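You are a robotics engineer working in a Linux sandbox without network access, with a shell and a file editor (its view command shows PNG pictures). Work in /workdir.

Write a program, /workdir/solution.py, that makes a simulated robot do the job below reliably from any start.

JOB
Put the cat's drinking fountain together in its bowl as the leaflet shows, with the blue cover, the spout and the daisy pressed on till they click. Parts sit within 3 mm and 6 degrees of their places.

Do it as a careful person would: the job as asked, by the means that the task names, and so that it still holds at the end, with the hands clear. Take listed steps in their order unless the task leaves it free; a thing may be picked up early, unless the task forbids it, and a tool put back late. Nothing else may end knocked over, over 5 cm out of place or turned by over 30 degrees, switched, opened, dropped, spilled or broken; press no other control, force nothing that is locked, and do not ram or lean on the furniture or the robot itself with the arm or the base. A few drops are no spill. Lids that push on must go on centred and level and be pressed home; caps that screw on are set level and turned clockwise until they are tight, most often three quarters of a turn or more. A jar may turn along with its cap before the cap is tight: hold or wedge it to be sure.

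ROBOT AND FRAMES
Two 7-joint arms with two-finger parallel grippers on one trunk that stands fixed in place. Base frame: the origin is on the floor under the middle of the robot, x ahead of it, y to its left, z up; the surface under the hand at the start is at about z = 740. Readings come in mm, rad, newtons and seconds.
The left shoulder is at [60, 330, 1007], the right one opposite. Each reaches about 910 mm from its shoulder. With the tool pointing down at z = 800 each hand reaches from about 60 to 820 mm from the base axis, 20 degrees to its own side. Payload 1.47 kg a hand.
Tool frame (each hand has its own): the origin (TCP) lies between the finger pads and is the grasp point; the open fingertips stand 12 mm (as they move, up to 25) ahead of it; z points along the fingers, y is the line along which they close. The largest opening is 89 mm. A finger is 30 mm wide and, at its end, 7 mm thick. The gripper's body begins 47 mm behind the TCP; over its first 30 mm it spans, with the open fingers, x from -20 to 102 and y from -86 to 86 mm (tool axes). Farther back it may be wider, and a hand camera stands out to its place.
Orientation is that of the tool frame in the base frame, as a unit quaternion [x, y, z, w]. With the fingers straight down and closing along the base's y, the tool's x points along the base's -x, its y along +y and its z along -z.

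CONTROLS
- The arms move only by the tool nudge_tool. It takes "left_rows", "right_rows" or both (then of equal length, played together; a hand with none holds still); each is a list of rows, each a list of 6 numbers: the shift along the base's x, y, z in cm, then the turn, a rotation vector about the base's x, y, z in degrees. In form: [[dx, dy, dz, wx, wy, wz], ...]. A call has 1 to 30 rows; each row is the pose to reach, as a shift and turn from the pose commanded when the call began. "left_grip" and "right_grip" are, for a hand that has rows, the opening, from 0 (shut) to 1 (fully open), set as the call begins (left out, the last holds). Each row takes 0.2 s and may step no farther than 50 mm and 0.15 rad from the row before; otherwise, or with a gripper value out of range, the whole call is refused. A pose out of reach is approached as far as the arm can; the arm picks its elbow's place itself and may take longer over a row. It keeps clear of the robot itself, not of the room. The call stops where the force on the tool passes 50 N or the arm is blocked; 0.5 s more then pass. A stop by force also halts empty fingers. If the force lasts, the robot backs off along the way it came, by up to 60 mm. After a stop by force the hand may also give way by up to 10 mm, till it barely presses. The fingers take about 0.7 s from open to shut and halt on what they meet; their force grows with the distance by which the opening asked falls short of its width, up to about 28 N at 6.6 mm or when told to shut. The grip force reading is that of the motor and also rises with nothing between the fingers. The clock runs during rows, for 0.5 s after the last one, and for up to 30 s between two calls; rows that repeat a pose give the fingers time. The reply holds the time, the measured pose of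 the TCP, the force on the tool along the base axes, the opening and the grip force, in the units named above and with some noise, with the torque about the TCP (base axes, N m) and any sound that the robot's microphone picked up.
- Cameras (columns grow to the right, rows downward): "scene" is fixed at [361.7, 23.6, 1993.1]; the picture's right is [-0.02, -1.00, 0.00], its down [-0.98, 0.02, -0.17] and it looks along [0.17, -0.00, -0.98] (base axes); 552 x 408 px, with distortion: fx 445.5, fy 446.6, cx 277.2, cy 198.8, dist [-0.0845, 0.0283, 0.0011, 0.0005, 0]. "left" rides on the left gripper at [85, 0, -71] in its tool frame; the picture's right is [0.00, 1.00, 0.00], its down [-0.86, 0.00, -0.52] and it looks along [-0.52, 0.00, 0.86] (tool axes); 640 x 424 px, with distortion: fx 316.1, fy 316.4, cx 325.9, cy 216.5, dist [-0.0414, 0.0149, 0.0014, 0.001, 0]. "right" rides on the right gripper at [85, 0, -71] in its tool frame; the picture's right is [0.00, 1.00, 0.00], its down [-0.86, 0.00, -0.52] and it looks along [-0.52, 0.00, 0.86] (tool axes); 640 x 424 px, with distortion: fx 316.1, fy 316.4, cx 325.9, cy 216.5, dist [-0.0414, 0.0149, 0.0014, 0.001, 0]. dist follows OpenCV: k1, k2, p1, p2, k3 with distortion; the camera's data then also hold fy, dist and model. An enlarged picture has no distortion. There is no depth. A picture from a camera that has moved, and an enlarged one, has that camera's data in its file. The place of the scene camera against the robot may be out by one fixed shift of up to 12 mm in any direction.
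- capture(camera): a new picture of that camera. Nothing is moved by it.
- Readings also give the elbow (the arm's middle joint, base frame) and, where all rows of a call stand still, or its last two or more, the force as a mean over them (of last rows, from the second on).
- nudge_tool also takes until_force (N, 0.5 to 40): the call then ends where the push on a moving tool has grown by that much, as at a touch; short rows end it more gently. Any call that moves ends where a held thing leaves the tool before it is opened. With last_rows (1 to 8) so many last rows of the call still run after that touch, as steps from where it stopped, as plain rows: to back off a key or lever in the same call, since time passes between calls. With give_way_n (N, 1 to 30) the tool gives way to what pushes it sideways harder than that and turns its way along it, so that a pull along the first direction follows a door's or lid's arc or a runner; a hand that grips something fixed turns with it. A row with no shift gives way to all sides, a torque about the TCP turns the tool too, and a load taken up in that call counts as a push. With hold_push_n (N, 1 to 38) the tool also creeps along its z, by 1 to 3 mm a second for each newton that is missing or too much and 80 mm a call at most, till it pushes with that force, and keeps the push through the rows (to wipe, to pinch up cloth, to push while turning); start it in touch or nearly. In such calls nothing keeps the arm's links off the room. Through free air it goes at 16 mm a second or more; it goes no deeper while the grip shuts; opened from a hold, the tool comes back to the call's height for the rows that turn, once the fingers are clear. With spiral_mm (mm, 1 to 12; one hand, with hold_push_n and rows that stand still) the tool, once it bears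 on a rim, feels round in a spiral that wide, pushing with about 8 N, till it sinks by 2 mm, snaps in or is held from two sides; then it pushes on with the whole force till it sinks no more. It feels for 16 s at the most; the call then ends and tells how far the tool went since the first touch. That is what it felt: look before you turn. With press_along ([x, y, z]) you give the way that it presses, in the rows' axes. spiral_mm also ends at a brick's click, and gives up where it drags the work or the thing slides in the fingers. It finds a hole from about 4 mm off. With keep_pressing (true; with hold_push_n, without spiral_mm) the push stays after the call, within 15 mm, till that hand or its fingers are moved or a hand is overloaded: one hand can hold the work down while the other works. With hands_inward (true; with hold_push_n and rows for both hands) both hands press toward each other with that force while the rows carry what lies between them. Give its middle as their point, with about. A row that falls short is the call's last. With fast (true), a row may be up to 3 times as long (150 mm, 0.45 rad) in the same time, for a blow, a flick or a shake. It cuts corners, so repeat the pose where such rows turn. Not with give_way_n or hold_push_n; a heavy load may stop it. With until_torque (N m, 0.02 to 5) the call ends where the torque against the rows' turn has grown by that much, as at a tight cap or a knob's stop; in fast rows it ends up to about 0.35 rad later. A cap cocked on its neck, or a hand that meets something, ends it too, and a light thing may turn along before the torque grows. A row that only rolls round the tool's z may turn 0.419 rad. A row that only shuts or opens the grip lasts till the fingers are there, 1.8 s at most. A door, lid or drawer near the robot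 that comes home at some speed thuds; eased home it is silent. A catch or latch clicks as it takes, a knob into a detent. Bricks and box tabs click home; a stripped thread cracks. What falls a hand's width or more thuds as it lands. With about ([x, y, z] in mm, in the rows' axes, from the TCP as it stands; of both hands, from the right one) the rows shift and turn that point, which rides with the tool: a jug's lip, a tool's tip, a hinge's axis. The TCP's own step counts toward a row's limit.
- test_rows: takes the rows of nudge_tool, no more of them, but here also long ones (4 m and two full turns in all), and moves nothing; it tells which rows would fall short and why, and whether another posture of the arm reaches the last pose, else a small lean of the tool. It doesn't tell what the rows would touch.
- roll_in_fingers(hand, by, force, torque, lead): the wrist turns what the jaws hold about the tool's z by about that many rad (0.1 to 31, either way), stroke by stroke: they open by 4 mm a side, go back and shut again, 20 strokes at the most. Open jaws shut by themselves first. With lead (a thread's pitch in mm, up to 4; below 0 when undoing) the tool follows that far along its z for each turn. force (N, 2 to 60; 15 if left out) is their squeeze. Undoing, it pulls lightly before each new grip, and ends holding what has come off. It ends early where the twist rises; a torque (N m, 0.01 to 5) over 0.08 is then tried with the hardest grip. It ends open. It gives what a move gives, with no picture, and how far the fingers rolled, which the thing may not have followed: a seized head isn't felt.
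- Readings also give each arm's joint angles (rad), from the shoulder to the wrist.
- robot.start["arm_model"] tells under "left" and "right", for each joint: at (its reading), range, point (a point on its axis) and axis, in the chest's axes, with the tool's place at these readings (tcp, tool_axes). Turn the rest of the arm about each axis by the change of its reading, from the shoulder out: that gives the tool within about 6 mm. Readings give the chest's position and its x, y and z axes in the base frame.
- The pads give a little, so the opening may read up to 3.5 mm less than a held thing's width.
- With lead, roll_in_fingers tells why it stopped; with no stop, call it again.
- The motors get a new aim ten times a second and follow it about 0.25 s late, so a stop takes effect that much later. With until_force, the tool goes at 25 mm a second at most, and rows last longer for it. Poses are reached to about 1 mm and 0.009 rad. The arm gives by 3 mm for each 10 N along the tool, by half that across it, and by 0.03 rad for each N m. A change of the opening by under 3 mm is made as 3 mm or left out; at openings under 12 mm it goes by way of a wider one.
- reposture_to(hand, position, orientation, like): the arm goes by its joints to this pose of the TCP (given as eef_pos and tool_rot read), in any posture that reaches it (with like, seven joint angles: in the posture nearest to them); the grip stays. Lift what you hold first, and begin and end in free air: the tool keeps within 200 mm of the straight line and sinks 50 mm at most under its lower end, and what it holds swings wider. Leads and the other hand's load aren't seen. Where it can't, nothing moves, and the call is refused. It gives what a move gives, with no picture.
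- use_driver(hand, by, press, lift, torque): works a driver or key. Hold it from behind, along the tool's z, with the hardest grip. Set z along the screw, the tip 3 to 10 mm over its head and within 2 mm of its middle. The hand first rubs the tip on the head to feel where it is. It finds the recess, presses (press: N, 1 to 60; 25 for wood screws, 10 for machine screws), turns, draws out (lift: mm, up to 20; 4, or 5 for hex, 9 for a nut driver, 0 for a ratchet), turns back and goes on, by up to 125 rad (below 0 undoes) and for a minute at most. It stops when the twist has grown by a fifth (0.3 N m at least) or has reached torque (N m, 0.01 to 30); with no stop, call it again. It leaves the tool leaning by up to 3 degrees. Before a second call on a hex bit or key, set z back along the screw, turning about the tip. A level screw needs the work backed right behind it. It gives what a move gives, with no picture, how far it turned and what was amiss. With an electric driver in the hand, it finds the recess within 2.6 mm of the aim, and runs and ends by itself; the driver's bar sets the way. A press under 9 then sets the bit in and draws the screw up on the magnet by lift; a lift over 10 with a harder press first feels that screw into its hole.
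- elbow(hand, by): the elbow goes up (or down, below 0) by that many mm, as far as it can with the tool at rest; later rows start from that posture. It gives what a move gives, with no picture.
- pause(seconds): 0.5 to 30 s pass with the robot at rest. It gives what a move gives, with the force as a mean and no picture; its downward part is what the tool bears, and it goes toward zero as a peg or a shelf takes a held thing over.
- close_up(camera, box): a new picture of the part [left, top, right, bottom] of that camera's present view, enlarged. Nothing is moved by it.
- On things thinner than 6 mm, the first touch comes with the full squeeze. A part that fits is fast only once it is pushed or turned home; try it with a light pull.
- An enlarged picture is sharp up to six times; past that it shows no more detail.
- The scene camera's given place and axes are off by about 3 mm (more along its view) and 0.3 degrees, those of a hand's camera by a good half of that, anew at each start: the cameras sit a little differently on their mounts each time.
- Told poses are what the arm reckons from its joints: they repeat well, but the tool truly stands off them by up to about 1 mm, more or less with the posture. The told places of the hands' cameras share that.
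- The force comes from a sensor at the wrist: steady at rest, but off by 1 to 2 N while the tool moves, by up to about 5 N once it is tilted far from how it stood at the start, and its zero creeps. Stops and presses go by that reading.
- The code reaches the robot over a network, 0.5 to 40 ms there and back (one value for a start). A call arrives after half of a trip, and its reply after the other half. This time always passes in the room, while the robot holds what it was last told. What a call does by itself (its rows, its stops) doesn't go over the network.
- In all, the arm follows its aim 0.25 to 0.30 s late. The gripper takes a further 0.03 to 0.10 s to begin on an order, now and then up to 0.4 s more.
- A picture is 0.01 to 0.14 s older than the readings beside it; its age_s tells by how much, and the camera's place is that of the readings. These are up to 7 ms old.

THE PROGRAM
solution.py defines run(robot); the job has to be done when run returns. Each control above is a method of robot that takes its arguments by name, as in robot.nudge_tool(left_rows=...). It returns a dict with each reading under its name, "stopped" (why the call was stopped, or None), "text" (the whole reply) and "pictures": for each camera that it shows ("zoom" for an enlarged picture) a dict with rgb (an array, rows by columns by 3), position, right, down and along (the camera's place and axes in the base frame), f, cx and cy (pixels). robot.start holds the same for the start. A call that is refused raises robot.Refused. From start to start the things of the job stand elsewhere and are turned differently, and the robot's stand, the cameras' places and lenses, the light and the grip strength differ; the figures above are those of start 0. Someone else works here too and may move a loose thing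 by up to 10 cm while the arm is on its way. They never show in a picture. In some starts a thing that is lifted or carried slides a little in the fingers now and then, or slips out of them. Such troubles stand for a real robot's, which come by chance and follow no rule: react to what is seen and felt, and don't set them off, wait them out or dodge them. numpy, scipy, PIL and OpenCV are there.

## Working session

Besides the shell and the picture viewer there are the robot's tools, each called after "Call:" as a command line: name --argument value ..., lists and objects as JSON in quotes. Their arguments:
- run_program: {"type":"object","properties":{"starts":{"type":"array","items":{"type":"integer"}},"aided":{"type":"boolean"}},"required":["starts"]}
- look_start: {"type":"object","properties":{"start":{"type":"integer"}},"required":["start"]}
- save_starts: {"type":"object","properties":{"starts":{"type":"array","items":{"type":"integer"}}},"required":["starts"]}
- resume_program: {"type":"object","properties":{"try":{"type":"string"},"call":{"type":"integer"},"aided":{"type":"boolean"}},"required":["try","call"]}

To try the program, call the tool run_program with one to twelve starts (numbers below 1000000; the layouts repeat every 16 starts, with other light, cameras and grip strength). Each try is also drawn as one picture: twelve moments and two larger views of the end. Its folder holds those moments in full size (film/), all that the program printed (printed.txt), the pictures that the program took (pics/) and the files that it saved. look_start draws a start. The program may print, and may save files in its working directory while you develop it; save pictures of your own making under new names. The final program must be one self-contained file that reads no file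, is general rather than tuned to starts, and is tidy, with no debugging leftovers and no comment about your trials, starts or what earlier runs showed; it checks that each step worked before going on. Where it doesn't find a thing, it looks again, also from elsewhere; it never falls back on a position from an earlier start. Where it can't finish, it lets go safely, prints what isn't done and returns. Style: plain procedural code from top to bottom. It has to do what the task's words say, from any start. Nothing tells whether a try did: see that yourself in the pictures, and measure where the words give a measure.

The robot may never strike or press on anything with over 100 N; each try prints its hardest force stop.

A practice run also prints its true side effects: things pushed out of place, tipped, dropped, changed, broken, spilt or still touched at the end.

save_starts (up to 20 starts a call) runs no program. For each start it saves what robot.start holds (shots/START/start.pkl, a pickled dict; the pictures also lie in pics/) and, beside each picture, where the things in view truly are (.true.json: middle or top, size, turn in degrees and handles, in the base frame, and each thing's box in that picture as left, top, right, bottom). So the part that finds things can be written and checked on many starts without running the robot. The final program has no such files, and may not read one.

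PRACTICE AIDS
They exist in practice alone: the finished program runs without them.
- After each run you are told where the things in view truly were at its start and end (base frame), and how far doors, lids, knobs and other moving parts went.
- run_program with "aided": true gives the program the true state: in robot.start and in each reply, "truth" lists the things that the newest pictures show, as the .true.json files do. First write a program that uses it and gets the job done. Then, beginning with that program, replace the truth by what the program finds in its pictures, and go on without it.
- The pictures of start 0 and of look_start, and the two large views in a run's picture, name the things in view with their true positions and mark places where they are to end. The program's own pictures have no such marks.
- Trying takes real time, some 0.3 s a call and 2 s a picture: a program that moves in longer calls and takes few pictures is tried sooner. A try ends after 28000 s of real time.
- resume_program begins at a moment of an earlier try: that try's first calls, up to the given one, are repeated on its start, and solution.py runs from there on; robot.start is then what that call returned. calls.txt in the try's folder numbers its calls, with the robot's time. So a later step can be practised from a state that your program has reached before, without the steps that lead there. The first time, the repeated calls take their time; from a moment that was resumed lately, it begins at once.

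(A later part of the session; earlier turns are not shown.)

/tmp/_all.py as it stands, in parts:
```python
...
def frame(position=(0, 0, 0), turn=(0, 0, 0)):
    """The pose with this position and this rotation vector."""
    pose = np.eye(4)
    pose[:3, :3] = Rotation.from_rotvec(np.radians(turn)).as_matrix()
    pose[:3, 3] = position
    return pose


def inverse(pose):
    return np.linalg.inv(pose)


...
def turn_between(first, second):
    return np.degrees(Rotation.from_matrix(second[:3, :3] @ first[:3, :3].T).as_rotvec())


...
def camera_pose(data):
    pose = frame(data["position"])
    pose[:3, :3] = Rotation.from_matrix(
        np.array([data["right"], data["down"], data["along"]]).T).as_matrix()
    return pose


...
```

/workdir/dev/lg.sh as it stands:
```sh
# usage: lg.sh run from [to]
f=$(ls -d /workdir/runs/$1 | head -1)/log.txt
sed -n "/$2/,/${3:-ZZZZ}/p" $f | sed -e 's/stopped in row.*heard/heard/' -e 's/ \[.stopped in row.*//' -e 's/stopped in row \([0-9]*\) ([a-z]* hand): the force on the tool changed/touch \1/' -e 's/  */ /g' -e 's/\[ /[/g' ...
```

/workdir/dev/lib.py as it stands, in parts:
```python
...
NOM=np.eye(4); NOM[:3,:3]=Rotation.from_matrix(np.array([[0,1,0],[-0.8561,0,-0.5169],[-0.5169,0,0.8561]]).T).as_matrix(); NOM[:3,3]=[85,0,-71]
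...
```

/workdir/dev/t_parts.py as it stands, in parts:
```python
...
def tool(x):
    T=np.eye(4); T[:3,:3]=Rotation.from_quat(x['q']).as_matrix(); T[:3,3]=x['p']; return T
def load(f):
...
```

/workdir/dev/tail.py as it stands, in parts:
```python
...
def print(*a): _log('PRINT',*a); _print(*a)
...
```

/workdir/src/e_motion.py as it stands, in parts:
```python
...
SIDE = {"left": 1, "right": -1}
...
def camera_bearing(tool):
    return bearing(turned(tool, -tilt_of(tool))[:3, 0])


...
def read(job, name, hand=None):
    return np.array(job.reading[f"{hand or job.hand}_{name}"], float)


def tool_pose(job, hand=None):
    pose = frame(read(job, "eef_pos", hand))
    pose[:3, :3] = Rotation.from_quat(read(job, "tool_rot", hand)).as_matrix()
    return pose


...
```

View /tmp/m.png

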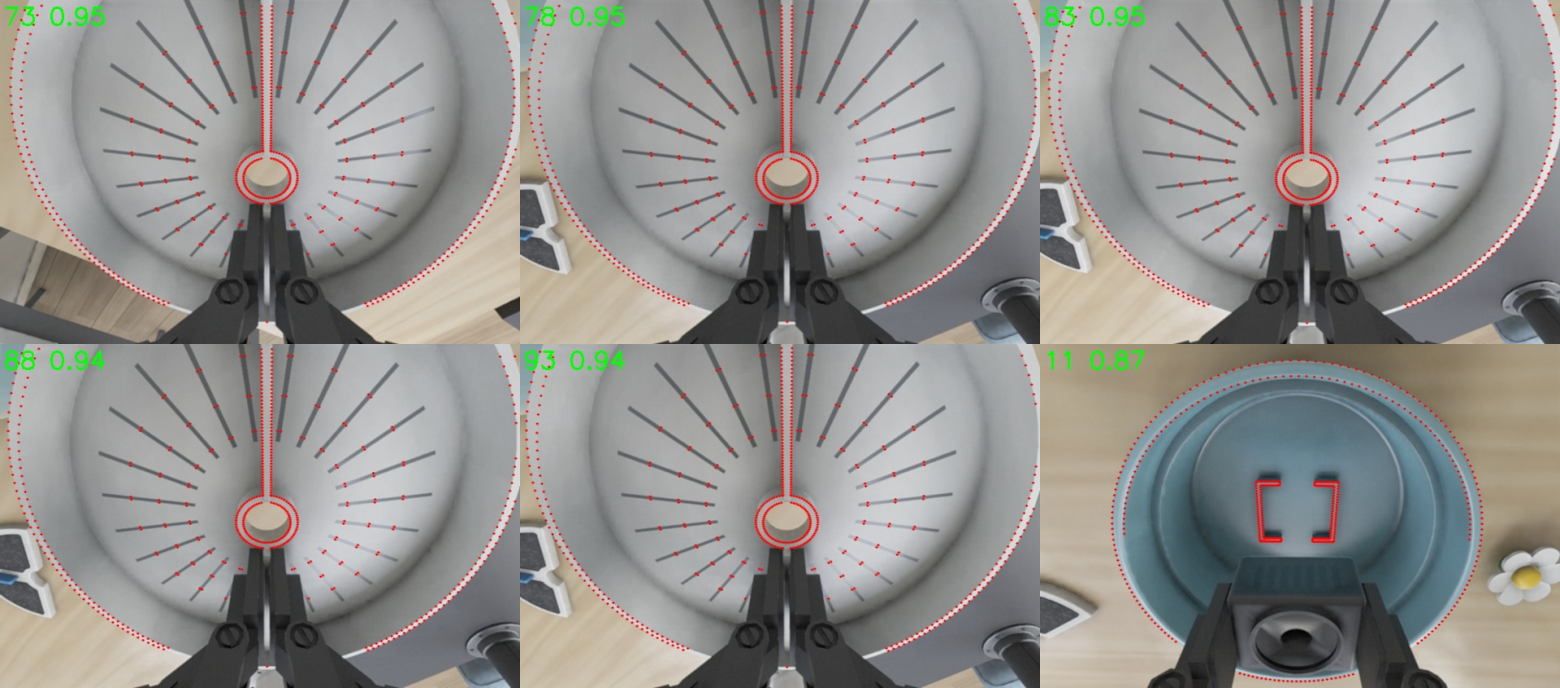

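```bash
cd /workdir; f(){ sh dev/lg.sh 021_start$1 "PART $2" "PART $3" | grep -E "plan|held|measure (bowl|motor|cover)|lowered|eased|reply" | sed -e 's/#[0-9]* //g' -e 's/lean [0-9.]* //' -e 's/touch; the.*ro//' | tail -$4 | cut -c1-150; echo; }; f 4 motor rotor 13; f 7 motor rotor 11; f 7 rotor cover 10; f 10 rotor cover 10; f 10 cover foam 32 | head -16; grep -h "S\b\|went\|sank" runs/021_start7/log.txt | head -3
```

```text
 44 measure motor q 0.77 n 374 [732.5 253.8 739.8] yaw -88.2 moved [-0 0 -0.1] | true d [-1.5 -0.2] z 740.0 yaw 92.0 tilt 0
 54 held q 0.73 n 317 q 0.73 n 317 moved [1.3 0 -0.3] [0.1 -0 -0.4] gap 49.9 | true d [0.6 0 ] z 845.0 yaw 92.0 tilt 0
 58 measure bowl q 0.87 n 438 [629 100.4 740.1] yaw -89.9 moved [-0.4 -0.2 0.1] | true d [-0.9 0.4] z 740.0 yaw -90.0 tilt 0
 59 held q 0.74 n 317 q 0.77 n 315 moved [-0 -0 -0.1] [0 -0.2 -0.1] gap 49.9 | true d [0.6 -0.6] z 845.0 yaw 90.0 tilt 0
 59 measure bowl q 0.87 n 444 [628.9 100.5 739.9] yaw -89.8 moved [-0.2 0.1 -0.1] | true d [-1 0.5] z 740.0 yaw -90.0 tilt 0
 68 held q 0.74 n 317 q 0.77 n 316 moved [0.5 0.1 -0.2] [-0.1 0.4 0 ] gap 49.9 | true d [1.2 -0.7] z 763.0 yaw 90.0 tilt 0
 68 measure bowl q 0.85 n 97 [628.8 100.4 740 ] yaw -89.4 moved [-0 -0.2 -0 ] | true d [-1.1 0.4] z 740.0 yaw -90.0 tilt 0
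 72 reply [626.8, 100.3, 791.4] F [1.7, 0.0, 0.2] gap 49.9  []
 75 lowered to 7.8 off [-0 0.2] F [1.7 0 0.2]
 75 reply [627.6, 100.3, 784.2] F [2.0, -5.8, 5.7] gap 49.9 ['the left tool went since the first touch: [-0.7, 0.0, 0.1]']
 93 eased True 0.6
 101 measure bowl q 0.83 n 302 [627.7 100.4 739.7] yaw -89.4 moved [-1.1 0.1 -0.3] | true d [-0.3 0.4] z 740.0 yaw -90.0 tilt 0
 101 measure motor q 0.86 n 379 [627.2 101 748 ] yaw -87.9 moved [-0.5 0.5 -0 ] | true d [-0.6 0.9] z 748.0 yaw 92.0 tilt 0

 62 measure bowl q 0.87 n 449 [632.1 1.3 740 ] yaw 90.1 moved [-0.1 0.7 0 ] | true d [2.2 1.3] z 740.0 yaw -90.0 tilt 0
 63 held q 0.74 n 302 q 0.73 n 302 moved [-0.6 0.1 0.3] [-0 -0.3 0.1] gap 50.0 | true d [0.1 -0.1] z 846.0 yaw 90.0 tilt 0
 63 measure bowl q 0.86 n 444 [632.2 1.3 740.1] yaw 90.1 moved [0.1 -0.1 0.1] | true d [2.3 1.2] z 740.0 yaw -90.0 tilt 0
 68 held q 0.74 n 309 q 0.75 n 314 moved [0.6 -0.1 -0.2] [0.1 0.5 0.1] gap 50.0 | true d [0.3 -0 ] z 763.0 yaw 90.0 tilt 1
 68 measure bowl q 0.78 n 134 [632 1.2 740.1] yaw 90.7 moved [-0.1 -0 0.1] | true d [2 1.2] z 740.0 yaw -90.0 tilt 0
 72 reply [632.9, 1.2, 790.8] F [-1.0, 0.3, 0.1] gap 50.0  []
 75 lowered to 5.9 off [-0.5 0.2] F [-1 0.3 0.1]
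 75 reply [632.3, 1.4, 784.2] F [-0.5, -0.1, 0.3] gap 50.0 t sank and bears again, or is held from two ['the left tool went since the first touch: [-0
 78 eased True -0.7
 84 measure bowl q 0.74 n 319 [632.3 1.2 739.8] yaw 90.6 moved [0.2 -0.1 -0.2] | true d [2.3 1.2] z 740.0 yaw -90.0 tilt 0
 84 measure motor q 0.87 n 378 [632.9 2.1 748.2] yaw 90.4 moved [0.6 0.9 0.2] | true d [2 1.] z 748.0 yaw 90.0 tilt 0

 112 measure bowl q 0.78 n 328 [632.2 0.6 740 ] yaw 89.7 moved [-0 -0.6 -0 ] | true d [2.3 0.6] z 740.0 yaw -90.0 tilt 0
 113 held q 0.98 n 148 q 0.98 n 148 moved [0.1 -0.2 -0.1] [0.3 0.9 0 ] gap 18.4 | true d [0.1 0.1] z 848.0 yaw -150.0 tilt 0
 113 measure motor q 0.86 n 411 [632.8 1.4 748.1] yaw 90.3 moved [-0.1 -0.1 0.1] | true d [1.8 0.4] z 748.0 yaw 90.0 tilt 0
 121 held q 0.97 n 153 q 0.99 n 153 moved [0 0.2 -0 ] [-0.3 0.1 -0 ] gap 18.4 | true d [0.3 0.2] z 788.0 yaw -150.0 tilt 1
 121 measure motor q 0.89 n 238 [633 1.3 748 ] yaw 90.7 moved [0.2 -0.1 -0 ] | true d [2 0.3] z 748.0 yaw 90.0 tilt 0
 122 reply [634.6, 0.3, 820.1] F [-0.4, 0.1, 0.8] gap 18.4  []
 126 lowered to 16.0 off [0.2 -0.4] F [-0.4 0.1 0.8]
 126 reply [632.6, 1.8, 806.3] F [-0.5, -0.1, 1.2] gap 18.4 t sank and bears again, or is held from two ['the left tool went since the first touch: [-
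 129 eased True 2.2
 135 measure motor q 0.85 n 355 [633.2 1.4 748 ] yaw 90.4 moved [0.2 0.1 0 ] | true d [2.2 0.4] z 748.0 yaw 90.0 tilt 0

 129 measure bowl q 0.76 n 329 [627.6 100.2 739.8] yaw -88.3 moved [-0.9 -0.3 -0.2] | true d [0.7 -2.7] z 740.0 yaw -88.0 tilt 0
 131 held q 0.85 n 150 q 0.83 n 150 moved [-0 0.1 0 ] [-0 -0.8 0 ] gap 18.4 | true d [-0.1 0.2] z 847.0 yaw -149.0 tilt 1
 131 measure motor q 0.85 n 390 [627.2 99.8 747.9] yaw -86.8 moved [-0.1 0.3 -0.1] | true d [0.2 -2.2] z 748.0 yaw 93.0 tilt 0
 138 held q 0.97 n 151 q 0.97 n 150 moved [0 -0.1 0 ] [0.3 0.9 0.1] gap 18.4 | true d [-0.1 0.1] z 788.0 yaw -148.0 tilt 1
 138 measure motor q 0.86 n 222 [627.5 99.9 748 ] yaw -86.1 moved [0.4 0.1 -0 ] | true d [0.5 -2.1] z 748.0 yaw 93.0 tilt 0
 142 reply [629.1, 100.2, 820.4] F [0.1, 0.1, 0.4] gap 18.4  []
 145 lowered to 16.0 off [0.9 0.1] F [0.1 0.1 0.4]
 145 reply [629.0, 103.4, 806.5] F [-0.6, 0.1, 0.8] gap 18.4 t sank and bears again, or is held from two ['the left tool went since the first touch: [
 151 eased True 2.1
 158 measure motor q 0.83 n 349 [628.9 101.1 748 ] yaw -87.5 moved [1.4 1.2 0 ] | true d [0.9 -1.9] z 748.0 yaw 92.0 tilt 0

 164 measure cover q 0.92 n 241 [842.1 80.1 740 ] yaw 0.0 moved [-0.2 -0.2 0 ] | true d [0.1 -1.9] z 740.0 yaw -58.0 tilt 0
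 164 plan 3.5s cover left final grip 0 [833.2 85.2 768.3] beta -12 tilt 30 far 627 -> [634.3 92.4 806.3] beta 144 tilt 30 far 658
 172 measure cover q 0.82 n 236 [842.4 80.3 740 ] yaw 0.0 moved [0.2 0.2 -0 ] | true d [0.4 -1.6] z 740.0 yaw -58.0 tilt 0
 187 held q 0.58 n 226 q 0.91 n 249 moved [-1.4 0 -0.6] [0.1 0.2 0.1] gap 30.0 | true d [0.7 -0 ] z 847.0 yaw -58.0 tilt 0
 191 measure bowl q 0.88 n 281 [628.1 100 740.3] yaw -88.1 moved [-1.1 -1.8 0.3] | true d [1.2 -3 ] z 740.0 yaw -88.0 tilt 0
 192 held q 0.96 n 247 q 0.96 n 246 moved [0.1 0 -0.2] [-0 -0.1 -0 ] gap 30.0 | true d [0.5 -0.2] z 848.0 yaw -56.0 tilt 0
 192 measure motor q 0.87 n 158 [628.8 101 747.9] yaw -88.1 moved [1 1.6 -0.1] | true d [0.8 -2 ] z 748.0 yaw 92.0 tilt 0
 199 held q 0.95 n 246 q 0.95 n 246 moved [0.1 -0 -0.1] [0 -0.1 0 ] gap 30.0 | true d [0.6 -0.5] z 795.0 yaw -58.0 tilt 0
 199 measure motor q 0.87 n 95 [629.1 101.2 748 ] yaw -88.5 moved [0.3 0.2 0 ] | true d [1.1 -1.8] z 748.0 yaw 92.0 tilt 0
 204 reply [621.7, 105.2, 810.3] F [-0.5, -0.7, 1.4] gap 30.0  []
 208 lowered to 3.1 off [0.5 -0.4] F [-0.5 -0.7 1.4]
 208 reply [616.9, 110.0, 809.9] F [0.2, -2.3, 1.9] gap 30.0 t sank and bears again, or is held from two ['the left tool went since the first touch: [
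 222 held q 0.92 n 245 q 0.92 n 246 moved [0.3 0 0.1] [-0 1.6 -0 ] gap 30.0 | true d [0.2 -0.1] z 783.0 yaw -60.0 tilt 3
 226 reply [621.4, 105.1, 810.6] F [-0.5, -0.8, 1.6] gap 30.0 ouch; the commanded pose now lies on the row []
 228 lowered to 3.3 off [-0.1 -0.2] F [-0.5 -0.8 1.6]
 228 reply [618.8, 109.2, 808.6] F [0.1, -5.2, 9.9] gap 30.0 ['the left tool went since the first touch: [-3.3, 4.3, -1.7]']
   75    reply [632.3, 1.4, 784.2] F [-0.5, -0.1, 0.3] gap 50.0 t sank and bears again, or is held from two  ['the left tool went since the first touch: [-0.4, 0.4, -6.3]']
  126    reply [632.6, 1.8, 806.3] F [-0.5, -0.1, 1.2] gap 18.4 t sank and bears again, or is held from two  ['the left tool went since the first touch: [-1.3, 1.2, -13.1]']
  303    reply [626.6, -1.3, 865.8] F [-1.1, -2.8, 8.7] gap 15.8  ['the right tool went since the first touch: [-0.1, 0.8, -0.3]']
```

```bash
cd /workdir; ls runs/021_start7/pics | head -8; cat runs/021_start7/pics/$(ls runs/021_start7/pics | grep json | sed -n 20p) | head -c 700; echo; for s in 0 1 2 4 7 10; do grep calibrate runs/021_start$s/log.txt | sed 's/  */ /g' | tr '\n' ' '; echo; done; python3 - <<'E'
import re,numpy as np
for s in (4,7,10):
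    out=[];cam=None
    for l in open(f'/workdir/runs/021_start{s}/log.txt'):
        m=re.search(r'plan \S+ (.*?) (left|right) \w+ grip \d \[(.*?)\] beta (\S+) tilt (\S+)',l)
        if m:
            p=np.array(m[3].split(),float); h=m[2]; cam=np.degrees(np.arctan2(p[1]-(330 if h=='left' else -330),p[0]-60))+float(m[4]); nm=m[1]; t=m[5]; continue
        m=re.search(r'measure (.*?) #.*true d \[(.*?)\]',l)
        if m and cam is not None and m[1]==nm:
            d=np.array(m[2].split(),float); c,sn=np.cos(np.radians(cam)),np.sin(np.radians(cam))
            out.append(f'{nm[:3]} {h[0]} cam{cam:.0f} t{t} w{d.round(1).tolist()} tool[{d[0]*c+d[1]*sn:.1f},{d[0]*sn-d[1]*c:.1f}]'); cam=None
    print(s); print('\n'.join(out[1:16:2]))
E
```

```text
000_left.json
000_left.png
000_right.json
000_right.png
000_scene.json
000_scene.png
003_zoom.json
003_zoom.png
{"position": [719.6, 0.3, 870.6], "right": [-0.0049, -1.0, -0.0098], "down": [-0.8512, -0.0009, 0.5248], "along": [-0.5248, 0.0109, -0.8512], "f": 305.7, "cx": 326.9, "cy": 216.6, "age_s": 0.029}
 5 calibrate left [ 2.3 -0.4 0.4] #1 q 1.00 n 260   14 calibrate right [ 1.2 -1.4 -1.8] #2 q 1.00 n 260  
 5 calibrate left [-0.3 -1.6 1.1] #1 q 1.00 n 260   14 calibrate right [ 0.5 -0.9 -0. ] #2 q 1.00 n 260  
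 5 calibrate left [ 2.1 -1.9 -2.3] #1 q 1.00 n 260   14 calibrate right [-0.2 -0.2 -2.1] #2 q 1.00 n 260  
 5 calibrate left [-1.6 -0.4 0.9] #1 q 1.00 n 260   14 calibrate right [ 1. 1.3 -4.2] #2 q 1.00 n 260  
 5 calibrate left [2. 0.5 2.2] #1 q 1.00 n 260   14 calibrate right [ 1.7 -1.7 -2.9] #2 q 1.00 n 260  
 5 calibrate left [2.8 0.5 0.3] #1 q 0.98 n 260   14 calibrate right [-0.6 -0.8 -0.2] #2 q 1.00 n 260  
4
mot l cam2 t0 w[-1.5, -0.2] tool[-1.5,0.2]
rot l cam-3 t0 w[-1.3, 0.5] tool[-1.3,-0.4]
rot l cam-30 t0 w[-0.8, 0.5] tool[-0.9,-0.0]
cov l cam-30 t0 w[-1.1, 0.6] tool[-1.3,0.0]
foa l cam-45 t0 w[-0.6, -0.0] tool[-0.4,0.4]
spo l cam-30 t0 w[-0.9, 0.2] tool[-0.9,0.3]
tra l cam-28 t0 w[-1.0, 0.6] tool[-1.2,-0.1]
tra l cam-26 t0 w[-0.3, 0.3] tool[-0.4,-0.1]
7
mot l cam-25 t0 w[1.8, 0.4] tool[1.5,-1.1]
rot l cam-43 t0 w[1.9, 0.2] tool[1.3,-1.4]
cov l cam-15 t0 w[1.8, 0.3] tool[1.7,-0.7]
foa r cam15 t0 w[0.7, -0.8] tool[0.5,1.0]
spo r cam-15 t18 w[-0.1, -0.6] tool[0.1,0.6]
tra l cam-90 t0 w[1.5, -1.0] tool[1.0,-1.5]
tra l cam-45 t0 w[2.0, -0.4] tool[1.7,-1.1]
tra l cam-45 t0 w[2.5, 0.1] tool[1.7,-1.8]
10
mot l cam59 t0 w[1.2, -0.7] tool[0.0,1.4]
rot l cam-10 t0 w[0.3, -1.6] tool[0.6,1.5]
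cov l cam-30 t30 w[0.4, -1.6] tool[1.1,1.2]
foa l cam-120 t0 w[-0.6, -1.1] tool[1.3,-0.0]
spo l cam-30 t24 w[0.2, -2.4] tool[1.4,2.0]
tra l cam-54 t0 w[0.4, -1.6] tool[1.5,0.6]
tra l cam-45 t0 w[0.6, -1.6] tool[1.6,0.7]
tra l cam-45 t0 w[0.2, -1.4] tool[1.1,0.8]
```

```bash
cd /workdir; cat > /tmp/t.py <<'E'
exec(open('/workdir/dev/lib.py').read())
for f in sorted(glob.glob('runs/013*/data.pkl')):
    s=pickle.load(open(f,'rb'))['start']; job=SimpleNamespace(reading=s,hand=None); o=[]
    for h in SIDE:
        T=tool_pose(job,h); C=camera_pose(s['pictures'][h]); M=inverse(T)@C
        o.append(f"{h} {(C-T@NOM)[:3,3]} {turn_between(T@NOM,C)}")
    print(f[13:-9],*o)
d=pickle.load(open('runs/017_start4/data.pkl','rb')); print(type(d), (d.keys() if isinstance(d,dict) else len(d)))
E
python3 /tmp/t.py; sed -n 1,63p dev/e9.py | grep -n "dump\|append" | cut -c1-220; sed -n 1,45p dev/e12.py | grep -n "dump\|append" | cut -c1-220
```

```text
t0 left [ 0.2 -0.6  0.4] [ 0.04  0.   -0.03] right [-0.4   0.07 -1.1 ] [-0.    0.02 -0.08]
t1 left [-0.3   0.67  0.4 ] [-0.09  0.06  0.01] right [ 0.4  -0.12 -1.  ] [-0.13  0.09  0.09]
t2 left [-0.3  0.5  0.4] [-0.07 -0.02  0.06] right [ 0.1  -0.13 -0.8 ] [-0.03 -0.05 -0.02]
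t3 left [0.54 0.34 0.57] [ 0.07 -0.    0.04] right [-0.26 -0.5  -1.03] [0.1  0.01 0.09]
t4 left [-0.9   0.37  0.7 ] [-0.04  0.02 -0.04] right [ 0.24  0.   -0.93] [-0.    0.08  0.03]
t5 left [-0.36 -0.6   0.67] [ 0.06 -0.01  0.12] right [-0.29  0.38 -1.34] [ 0.05 -0.15  0.15]
t6 left [0.8 0.1 0.3] [ 0.04  0.09 -0.07] right [-0.26 -0.54 -0.93] [ 0.01  0.04 -0.02]
t7 left [0.4  0.47 0.6 ] [ 0.01 -0.03 -0.1 ] right [-0.26 -0.5  -0.93] [ 0.03  0.05 -0.01]
<class 'dict'> dict_keys(['D', 'T'])
55:                log.append(dict(h=h,k=k,cp=S['cmd'][h][0].tolist(),cq=S['cmd'][h][1].as_quat().tolist(),p=r[h+'_eef_pos'],q=r[h+'_tool_rot'],F=r[h+'_force'],M=r[h+'_moment'],j=r[h+'_joint angles']))
63:    json.dump(log,open('press.json','w'))
7:        D.append(dict(h=h,tag=tag,pic=z,p=S['r'][h+'_eef_pos'],q=S['r'][h+'_tool_rot'],gap=S['r'][h+'_finger_gap']))
16:        D.append(dict(h=h,tag='cal',pic=z,p=S['r'][h+'_eef_pos'],q=S['r'][h+'_tool_rot'],gap=S['r'][h+'_finger_gap']))
41:    pickle.dump(dict(D=D,T=T),open('data.pkl','wb'))
```

```bash
cd /workdir; cat > /tmp/t.py <<'E'
exec(open('/workdir/dev/lib.py').read())
d=pickle.load(open('runs/017_start4/data.pkl','rb')); last=None
for v in d['D']:
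    T=frame(v['p']); T[:3,:3]=Rotation.from_quat(v['q']).as_matrix(); C=camera_pose(v['pic'])
    if last!=v['p'] : print(v['h'],v['tag'],T[:3,3].round(),round(camera_bearing(T)),(C-T@NOM)[:3,3].round(1),turn_between(T@NOM,C).round(2))
    last=v['p']
E
python3 /tmp/t.py | awk 'NR%2==1' | head -24
```

```text
left cal [430. 300. 980.] 0 [-0.7  0.4  0.5] [0.03 0.09 0.03]
left 0 [766. 250. 880.] -6 [-0.6  0.6  0.3] [-0.06  0.1   0.03]
left 0 [723. 244. 880.] 44 [-0.6  0.4  0.4] [-0.03  0.05  0.08]
left 1 [400. 115. 845.] -131 [-0.4 -0.   0.6] [ 0.02  0.02 -0.01]
left 1 [414. 138. 845.] 70 [-0.8  0.3  0.3] [-0.1   0.07  0.04]
left 1 [407. 135. 854.] -80 [-0.3  0.1  0.5] [ 0.03  0.12 -0.03]
left 3 [714. 511. 922.] 111 [-0.6  0.2  0.2] [ 0.04  0.07 -0.07]
left 3 [749. 443. 961.] -40 [-0.2  0.2  0.6] [ 0.07  0.12 -0.06]
left 4 [580. 304. 921.] -3 [-0.9  0.3  0.4] [-0.04  0.08 -0.01]
left 4 [520. 307. 961.] 47 [-0.3  0.6  0.4] [ 0.    0.09 -0.03]
left 7 [449.  94. 880.] -127 [-0.8  0.1  0.5] [ 0.01  0.07 -0.04]
left 7 [480. 154. 880.] 73 [-0.5  0.1  0.6] [ 0.05  0.05 -0.  ]
left 7 [470. 124. 881.] -77 [-0.4  0.1  0.6] [ 0.02 -0.01  0.02]
left 10 [686.  78. 954.] -22 [-0.5  0.3  0.2] [0.02 0.06 0.11]
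left 10 [630. 100. 993.] 28 [-0.5  0.2  0.5] [-0.01  0.04  0.05]
right cal [ 430. -300.  979.] 0 [ 0.7 -0.1 -1.2] [0.06 0.12 0.01]
right 2 [ 386. -127.  845.] 32 [ 0.6 -0.  -0.8] [0.02 0.01 0.  ]
right 2 [ 371. -155.  849.] 82 [ 0.3  0.3 -0.9] [-0.04 -0.01  0.06]
right 5 [ 466. -367.  921.] -97 [ 0.3 -0.3 -1.3] [0.07 0.02 0.04]
right 5 [ 460. -249.  921.] 103 [ 0.2  0.2 -1.2] [-0.1   0.02  0.04]
right 5 [ 486. -320.  959.] -47 [ 0.5 -0.1 -1. ] [-0.05  0.14  0.  ]
right 6 [ 752. -190.  916.] 106 [ 0.3 -0.1 -0.9] [-0.01  0.03  0.01]
right 8 [574. -92. 880.] -73 [ 0.1  0.1 -0.7] [ 0.08 -0.04 -0.07]
right 8 [557. -58. 880.] 127 [ 0.5  0.2 -0.8] [-0.02  0.01 -0.07]
```

```bash
cd /workdir; grep -B4 -A6 "PRINT Trying again: the tray slipped" runs/021_start4/log.txt | sed 's/  */ /g' | cut -c1-200;  grep -h -B2 "slipped" runs/019_start*/log.txt | sed 's/  */ /g' | cut -c1-170; grep -H "left the tool" runs/01[0-2]*/printed.txt | cut -c1-190 | head -6
```

```text
 407 measure tray #74 q 0.98 n 676 [734.1 455.6 740.1] yaw 62.2 lean 0.0 moved [-0.1 0.1 0.4] | true d [-1. 0.6] z 740.0 yaw -118.0 tilt 0
 413 took tray gap 2.8 in hand [32.6 0. 31.1]
 419 held #75 q 0.98 n 491 #76 q 0.98 n 491 moved [ 1.8 -0.1 -0.4] [-0.2 0.3 0. ] gap 2.8 | true d [0.7 0.1] z 888.0 yaw -118.0 tilt 1
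 419 reply [690.7, 426.4, 921.5] F [-0.1, 0.0, 0.5] gap 0.0 he held thing left the tool; the commanded p ['heard: thud']
 421 PRINT Trying again: the tray slipped out of the fingers.
 421 PART tray call 221 real 474
 425 survey 12s {'first filter': ([452.0, -347.0], 0), 'second filter': ([556.0, 288.0], 0), 'tray': ([728.0, 447.0], 0), 'dish': ([770.0, -250.0], 0), 'daisy': ([434.0, -30.0], 0)} [array([896. , 158
 425 plan 1.6s tray left final grip 0 [698.2 461.5 770.8] beta -38 tilt 0 far 576 -> [593.5 99.1 830.8] beta 24 tilt 0 far 510
 437 measure tray #77 q 0.98 n 783 [727.8 445.3 739.8] yaw 63.5 lean 0.0 moved [ 0. -1.5 -0.2] | true d [-0.2 0.3] z 740.0 yaw -117.0 tilt 0
 437 plan 1.6s tray left final grip 0 [698.3 460. 770.5] beta -38 tilt 0 far 575 -> [593.5 99.1 830.8] beta 24 tilt 0 far 510
 446 measure tray #78 q 0.99 n 675 [727.7 445.3 740. ] yaw 63.5 lean 0.0 moved [-0.2 -0.1 0.2] | true d [-0.3 0.3] z 740.0 yaw -117.0 tilt 0
 1476 took daisy gap 18.5 in hand [ 0.5 0. 47.6]
 1476 reply [413.5, 5.0, 817.2] F [-0.9, 1.4, -1.1] gap 17.2 stopped in row 6 (left hand): the held thing left the tool; ['stopped in row 6 (left hand): the held thing le
 1478 PRINT Trying again: the daisy slipped out of the fingers.
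--
 1077 took daisy gap 18.2 in hand [-0.2 0. 47.9]
 1077 reply [414.0, 92.5, 807.3] F [-0.4, 0.0, 0.2] gap 17.3 stopped in row 5 (left hand): the held thing left the tool; ['stopped in row 5 (left hand): the held thing le
 1078 PRINT Trying again: the daisy slipped out of the fingers.
runs/011_start0/printed.txt:move [ 738.5 -374.2  898.3] err [0.2 0.2 0.4] [ 0.09 -0.26 -0.06] t=33.4 r p=[738.7, -374.0, 898.7] F=[-1.3, -1.3, -0.5] M=[0.16, -0.22, 0.06] gap=0.0 gf=22.8 sto
runs/011_start4/printed.txt:move [ 668.4 -259.8  798.4] err [ 0.1 -0.1  0.1] [-0.08 -0.26  0.07] t=21.8 r p=[668.5, -259.9, 798.5] F=[0.8, 0.9, 0.7] M=[-0.12, 0.16, -0.04] gap=0.0 gf=23.0 st
```

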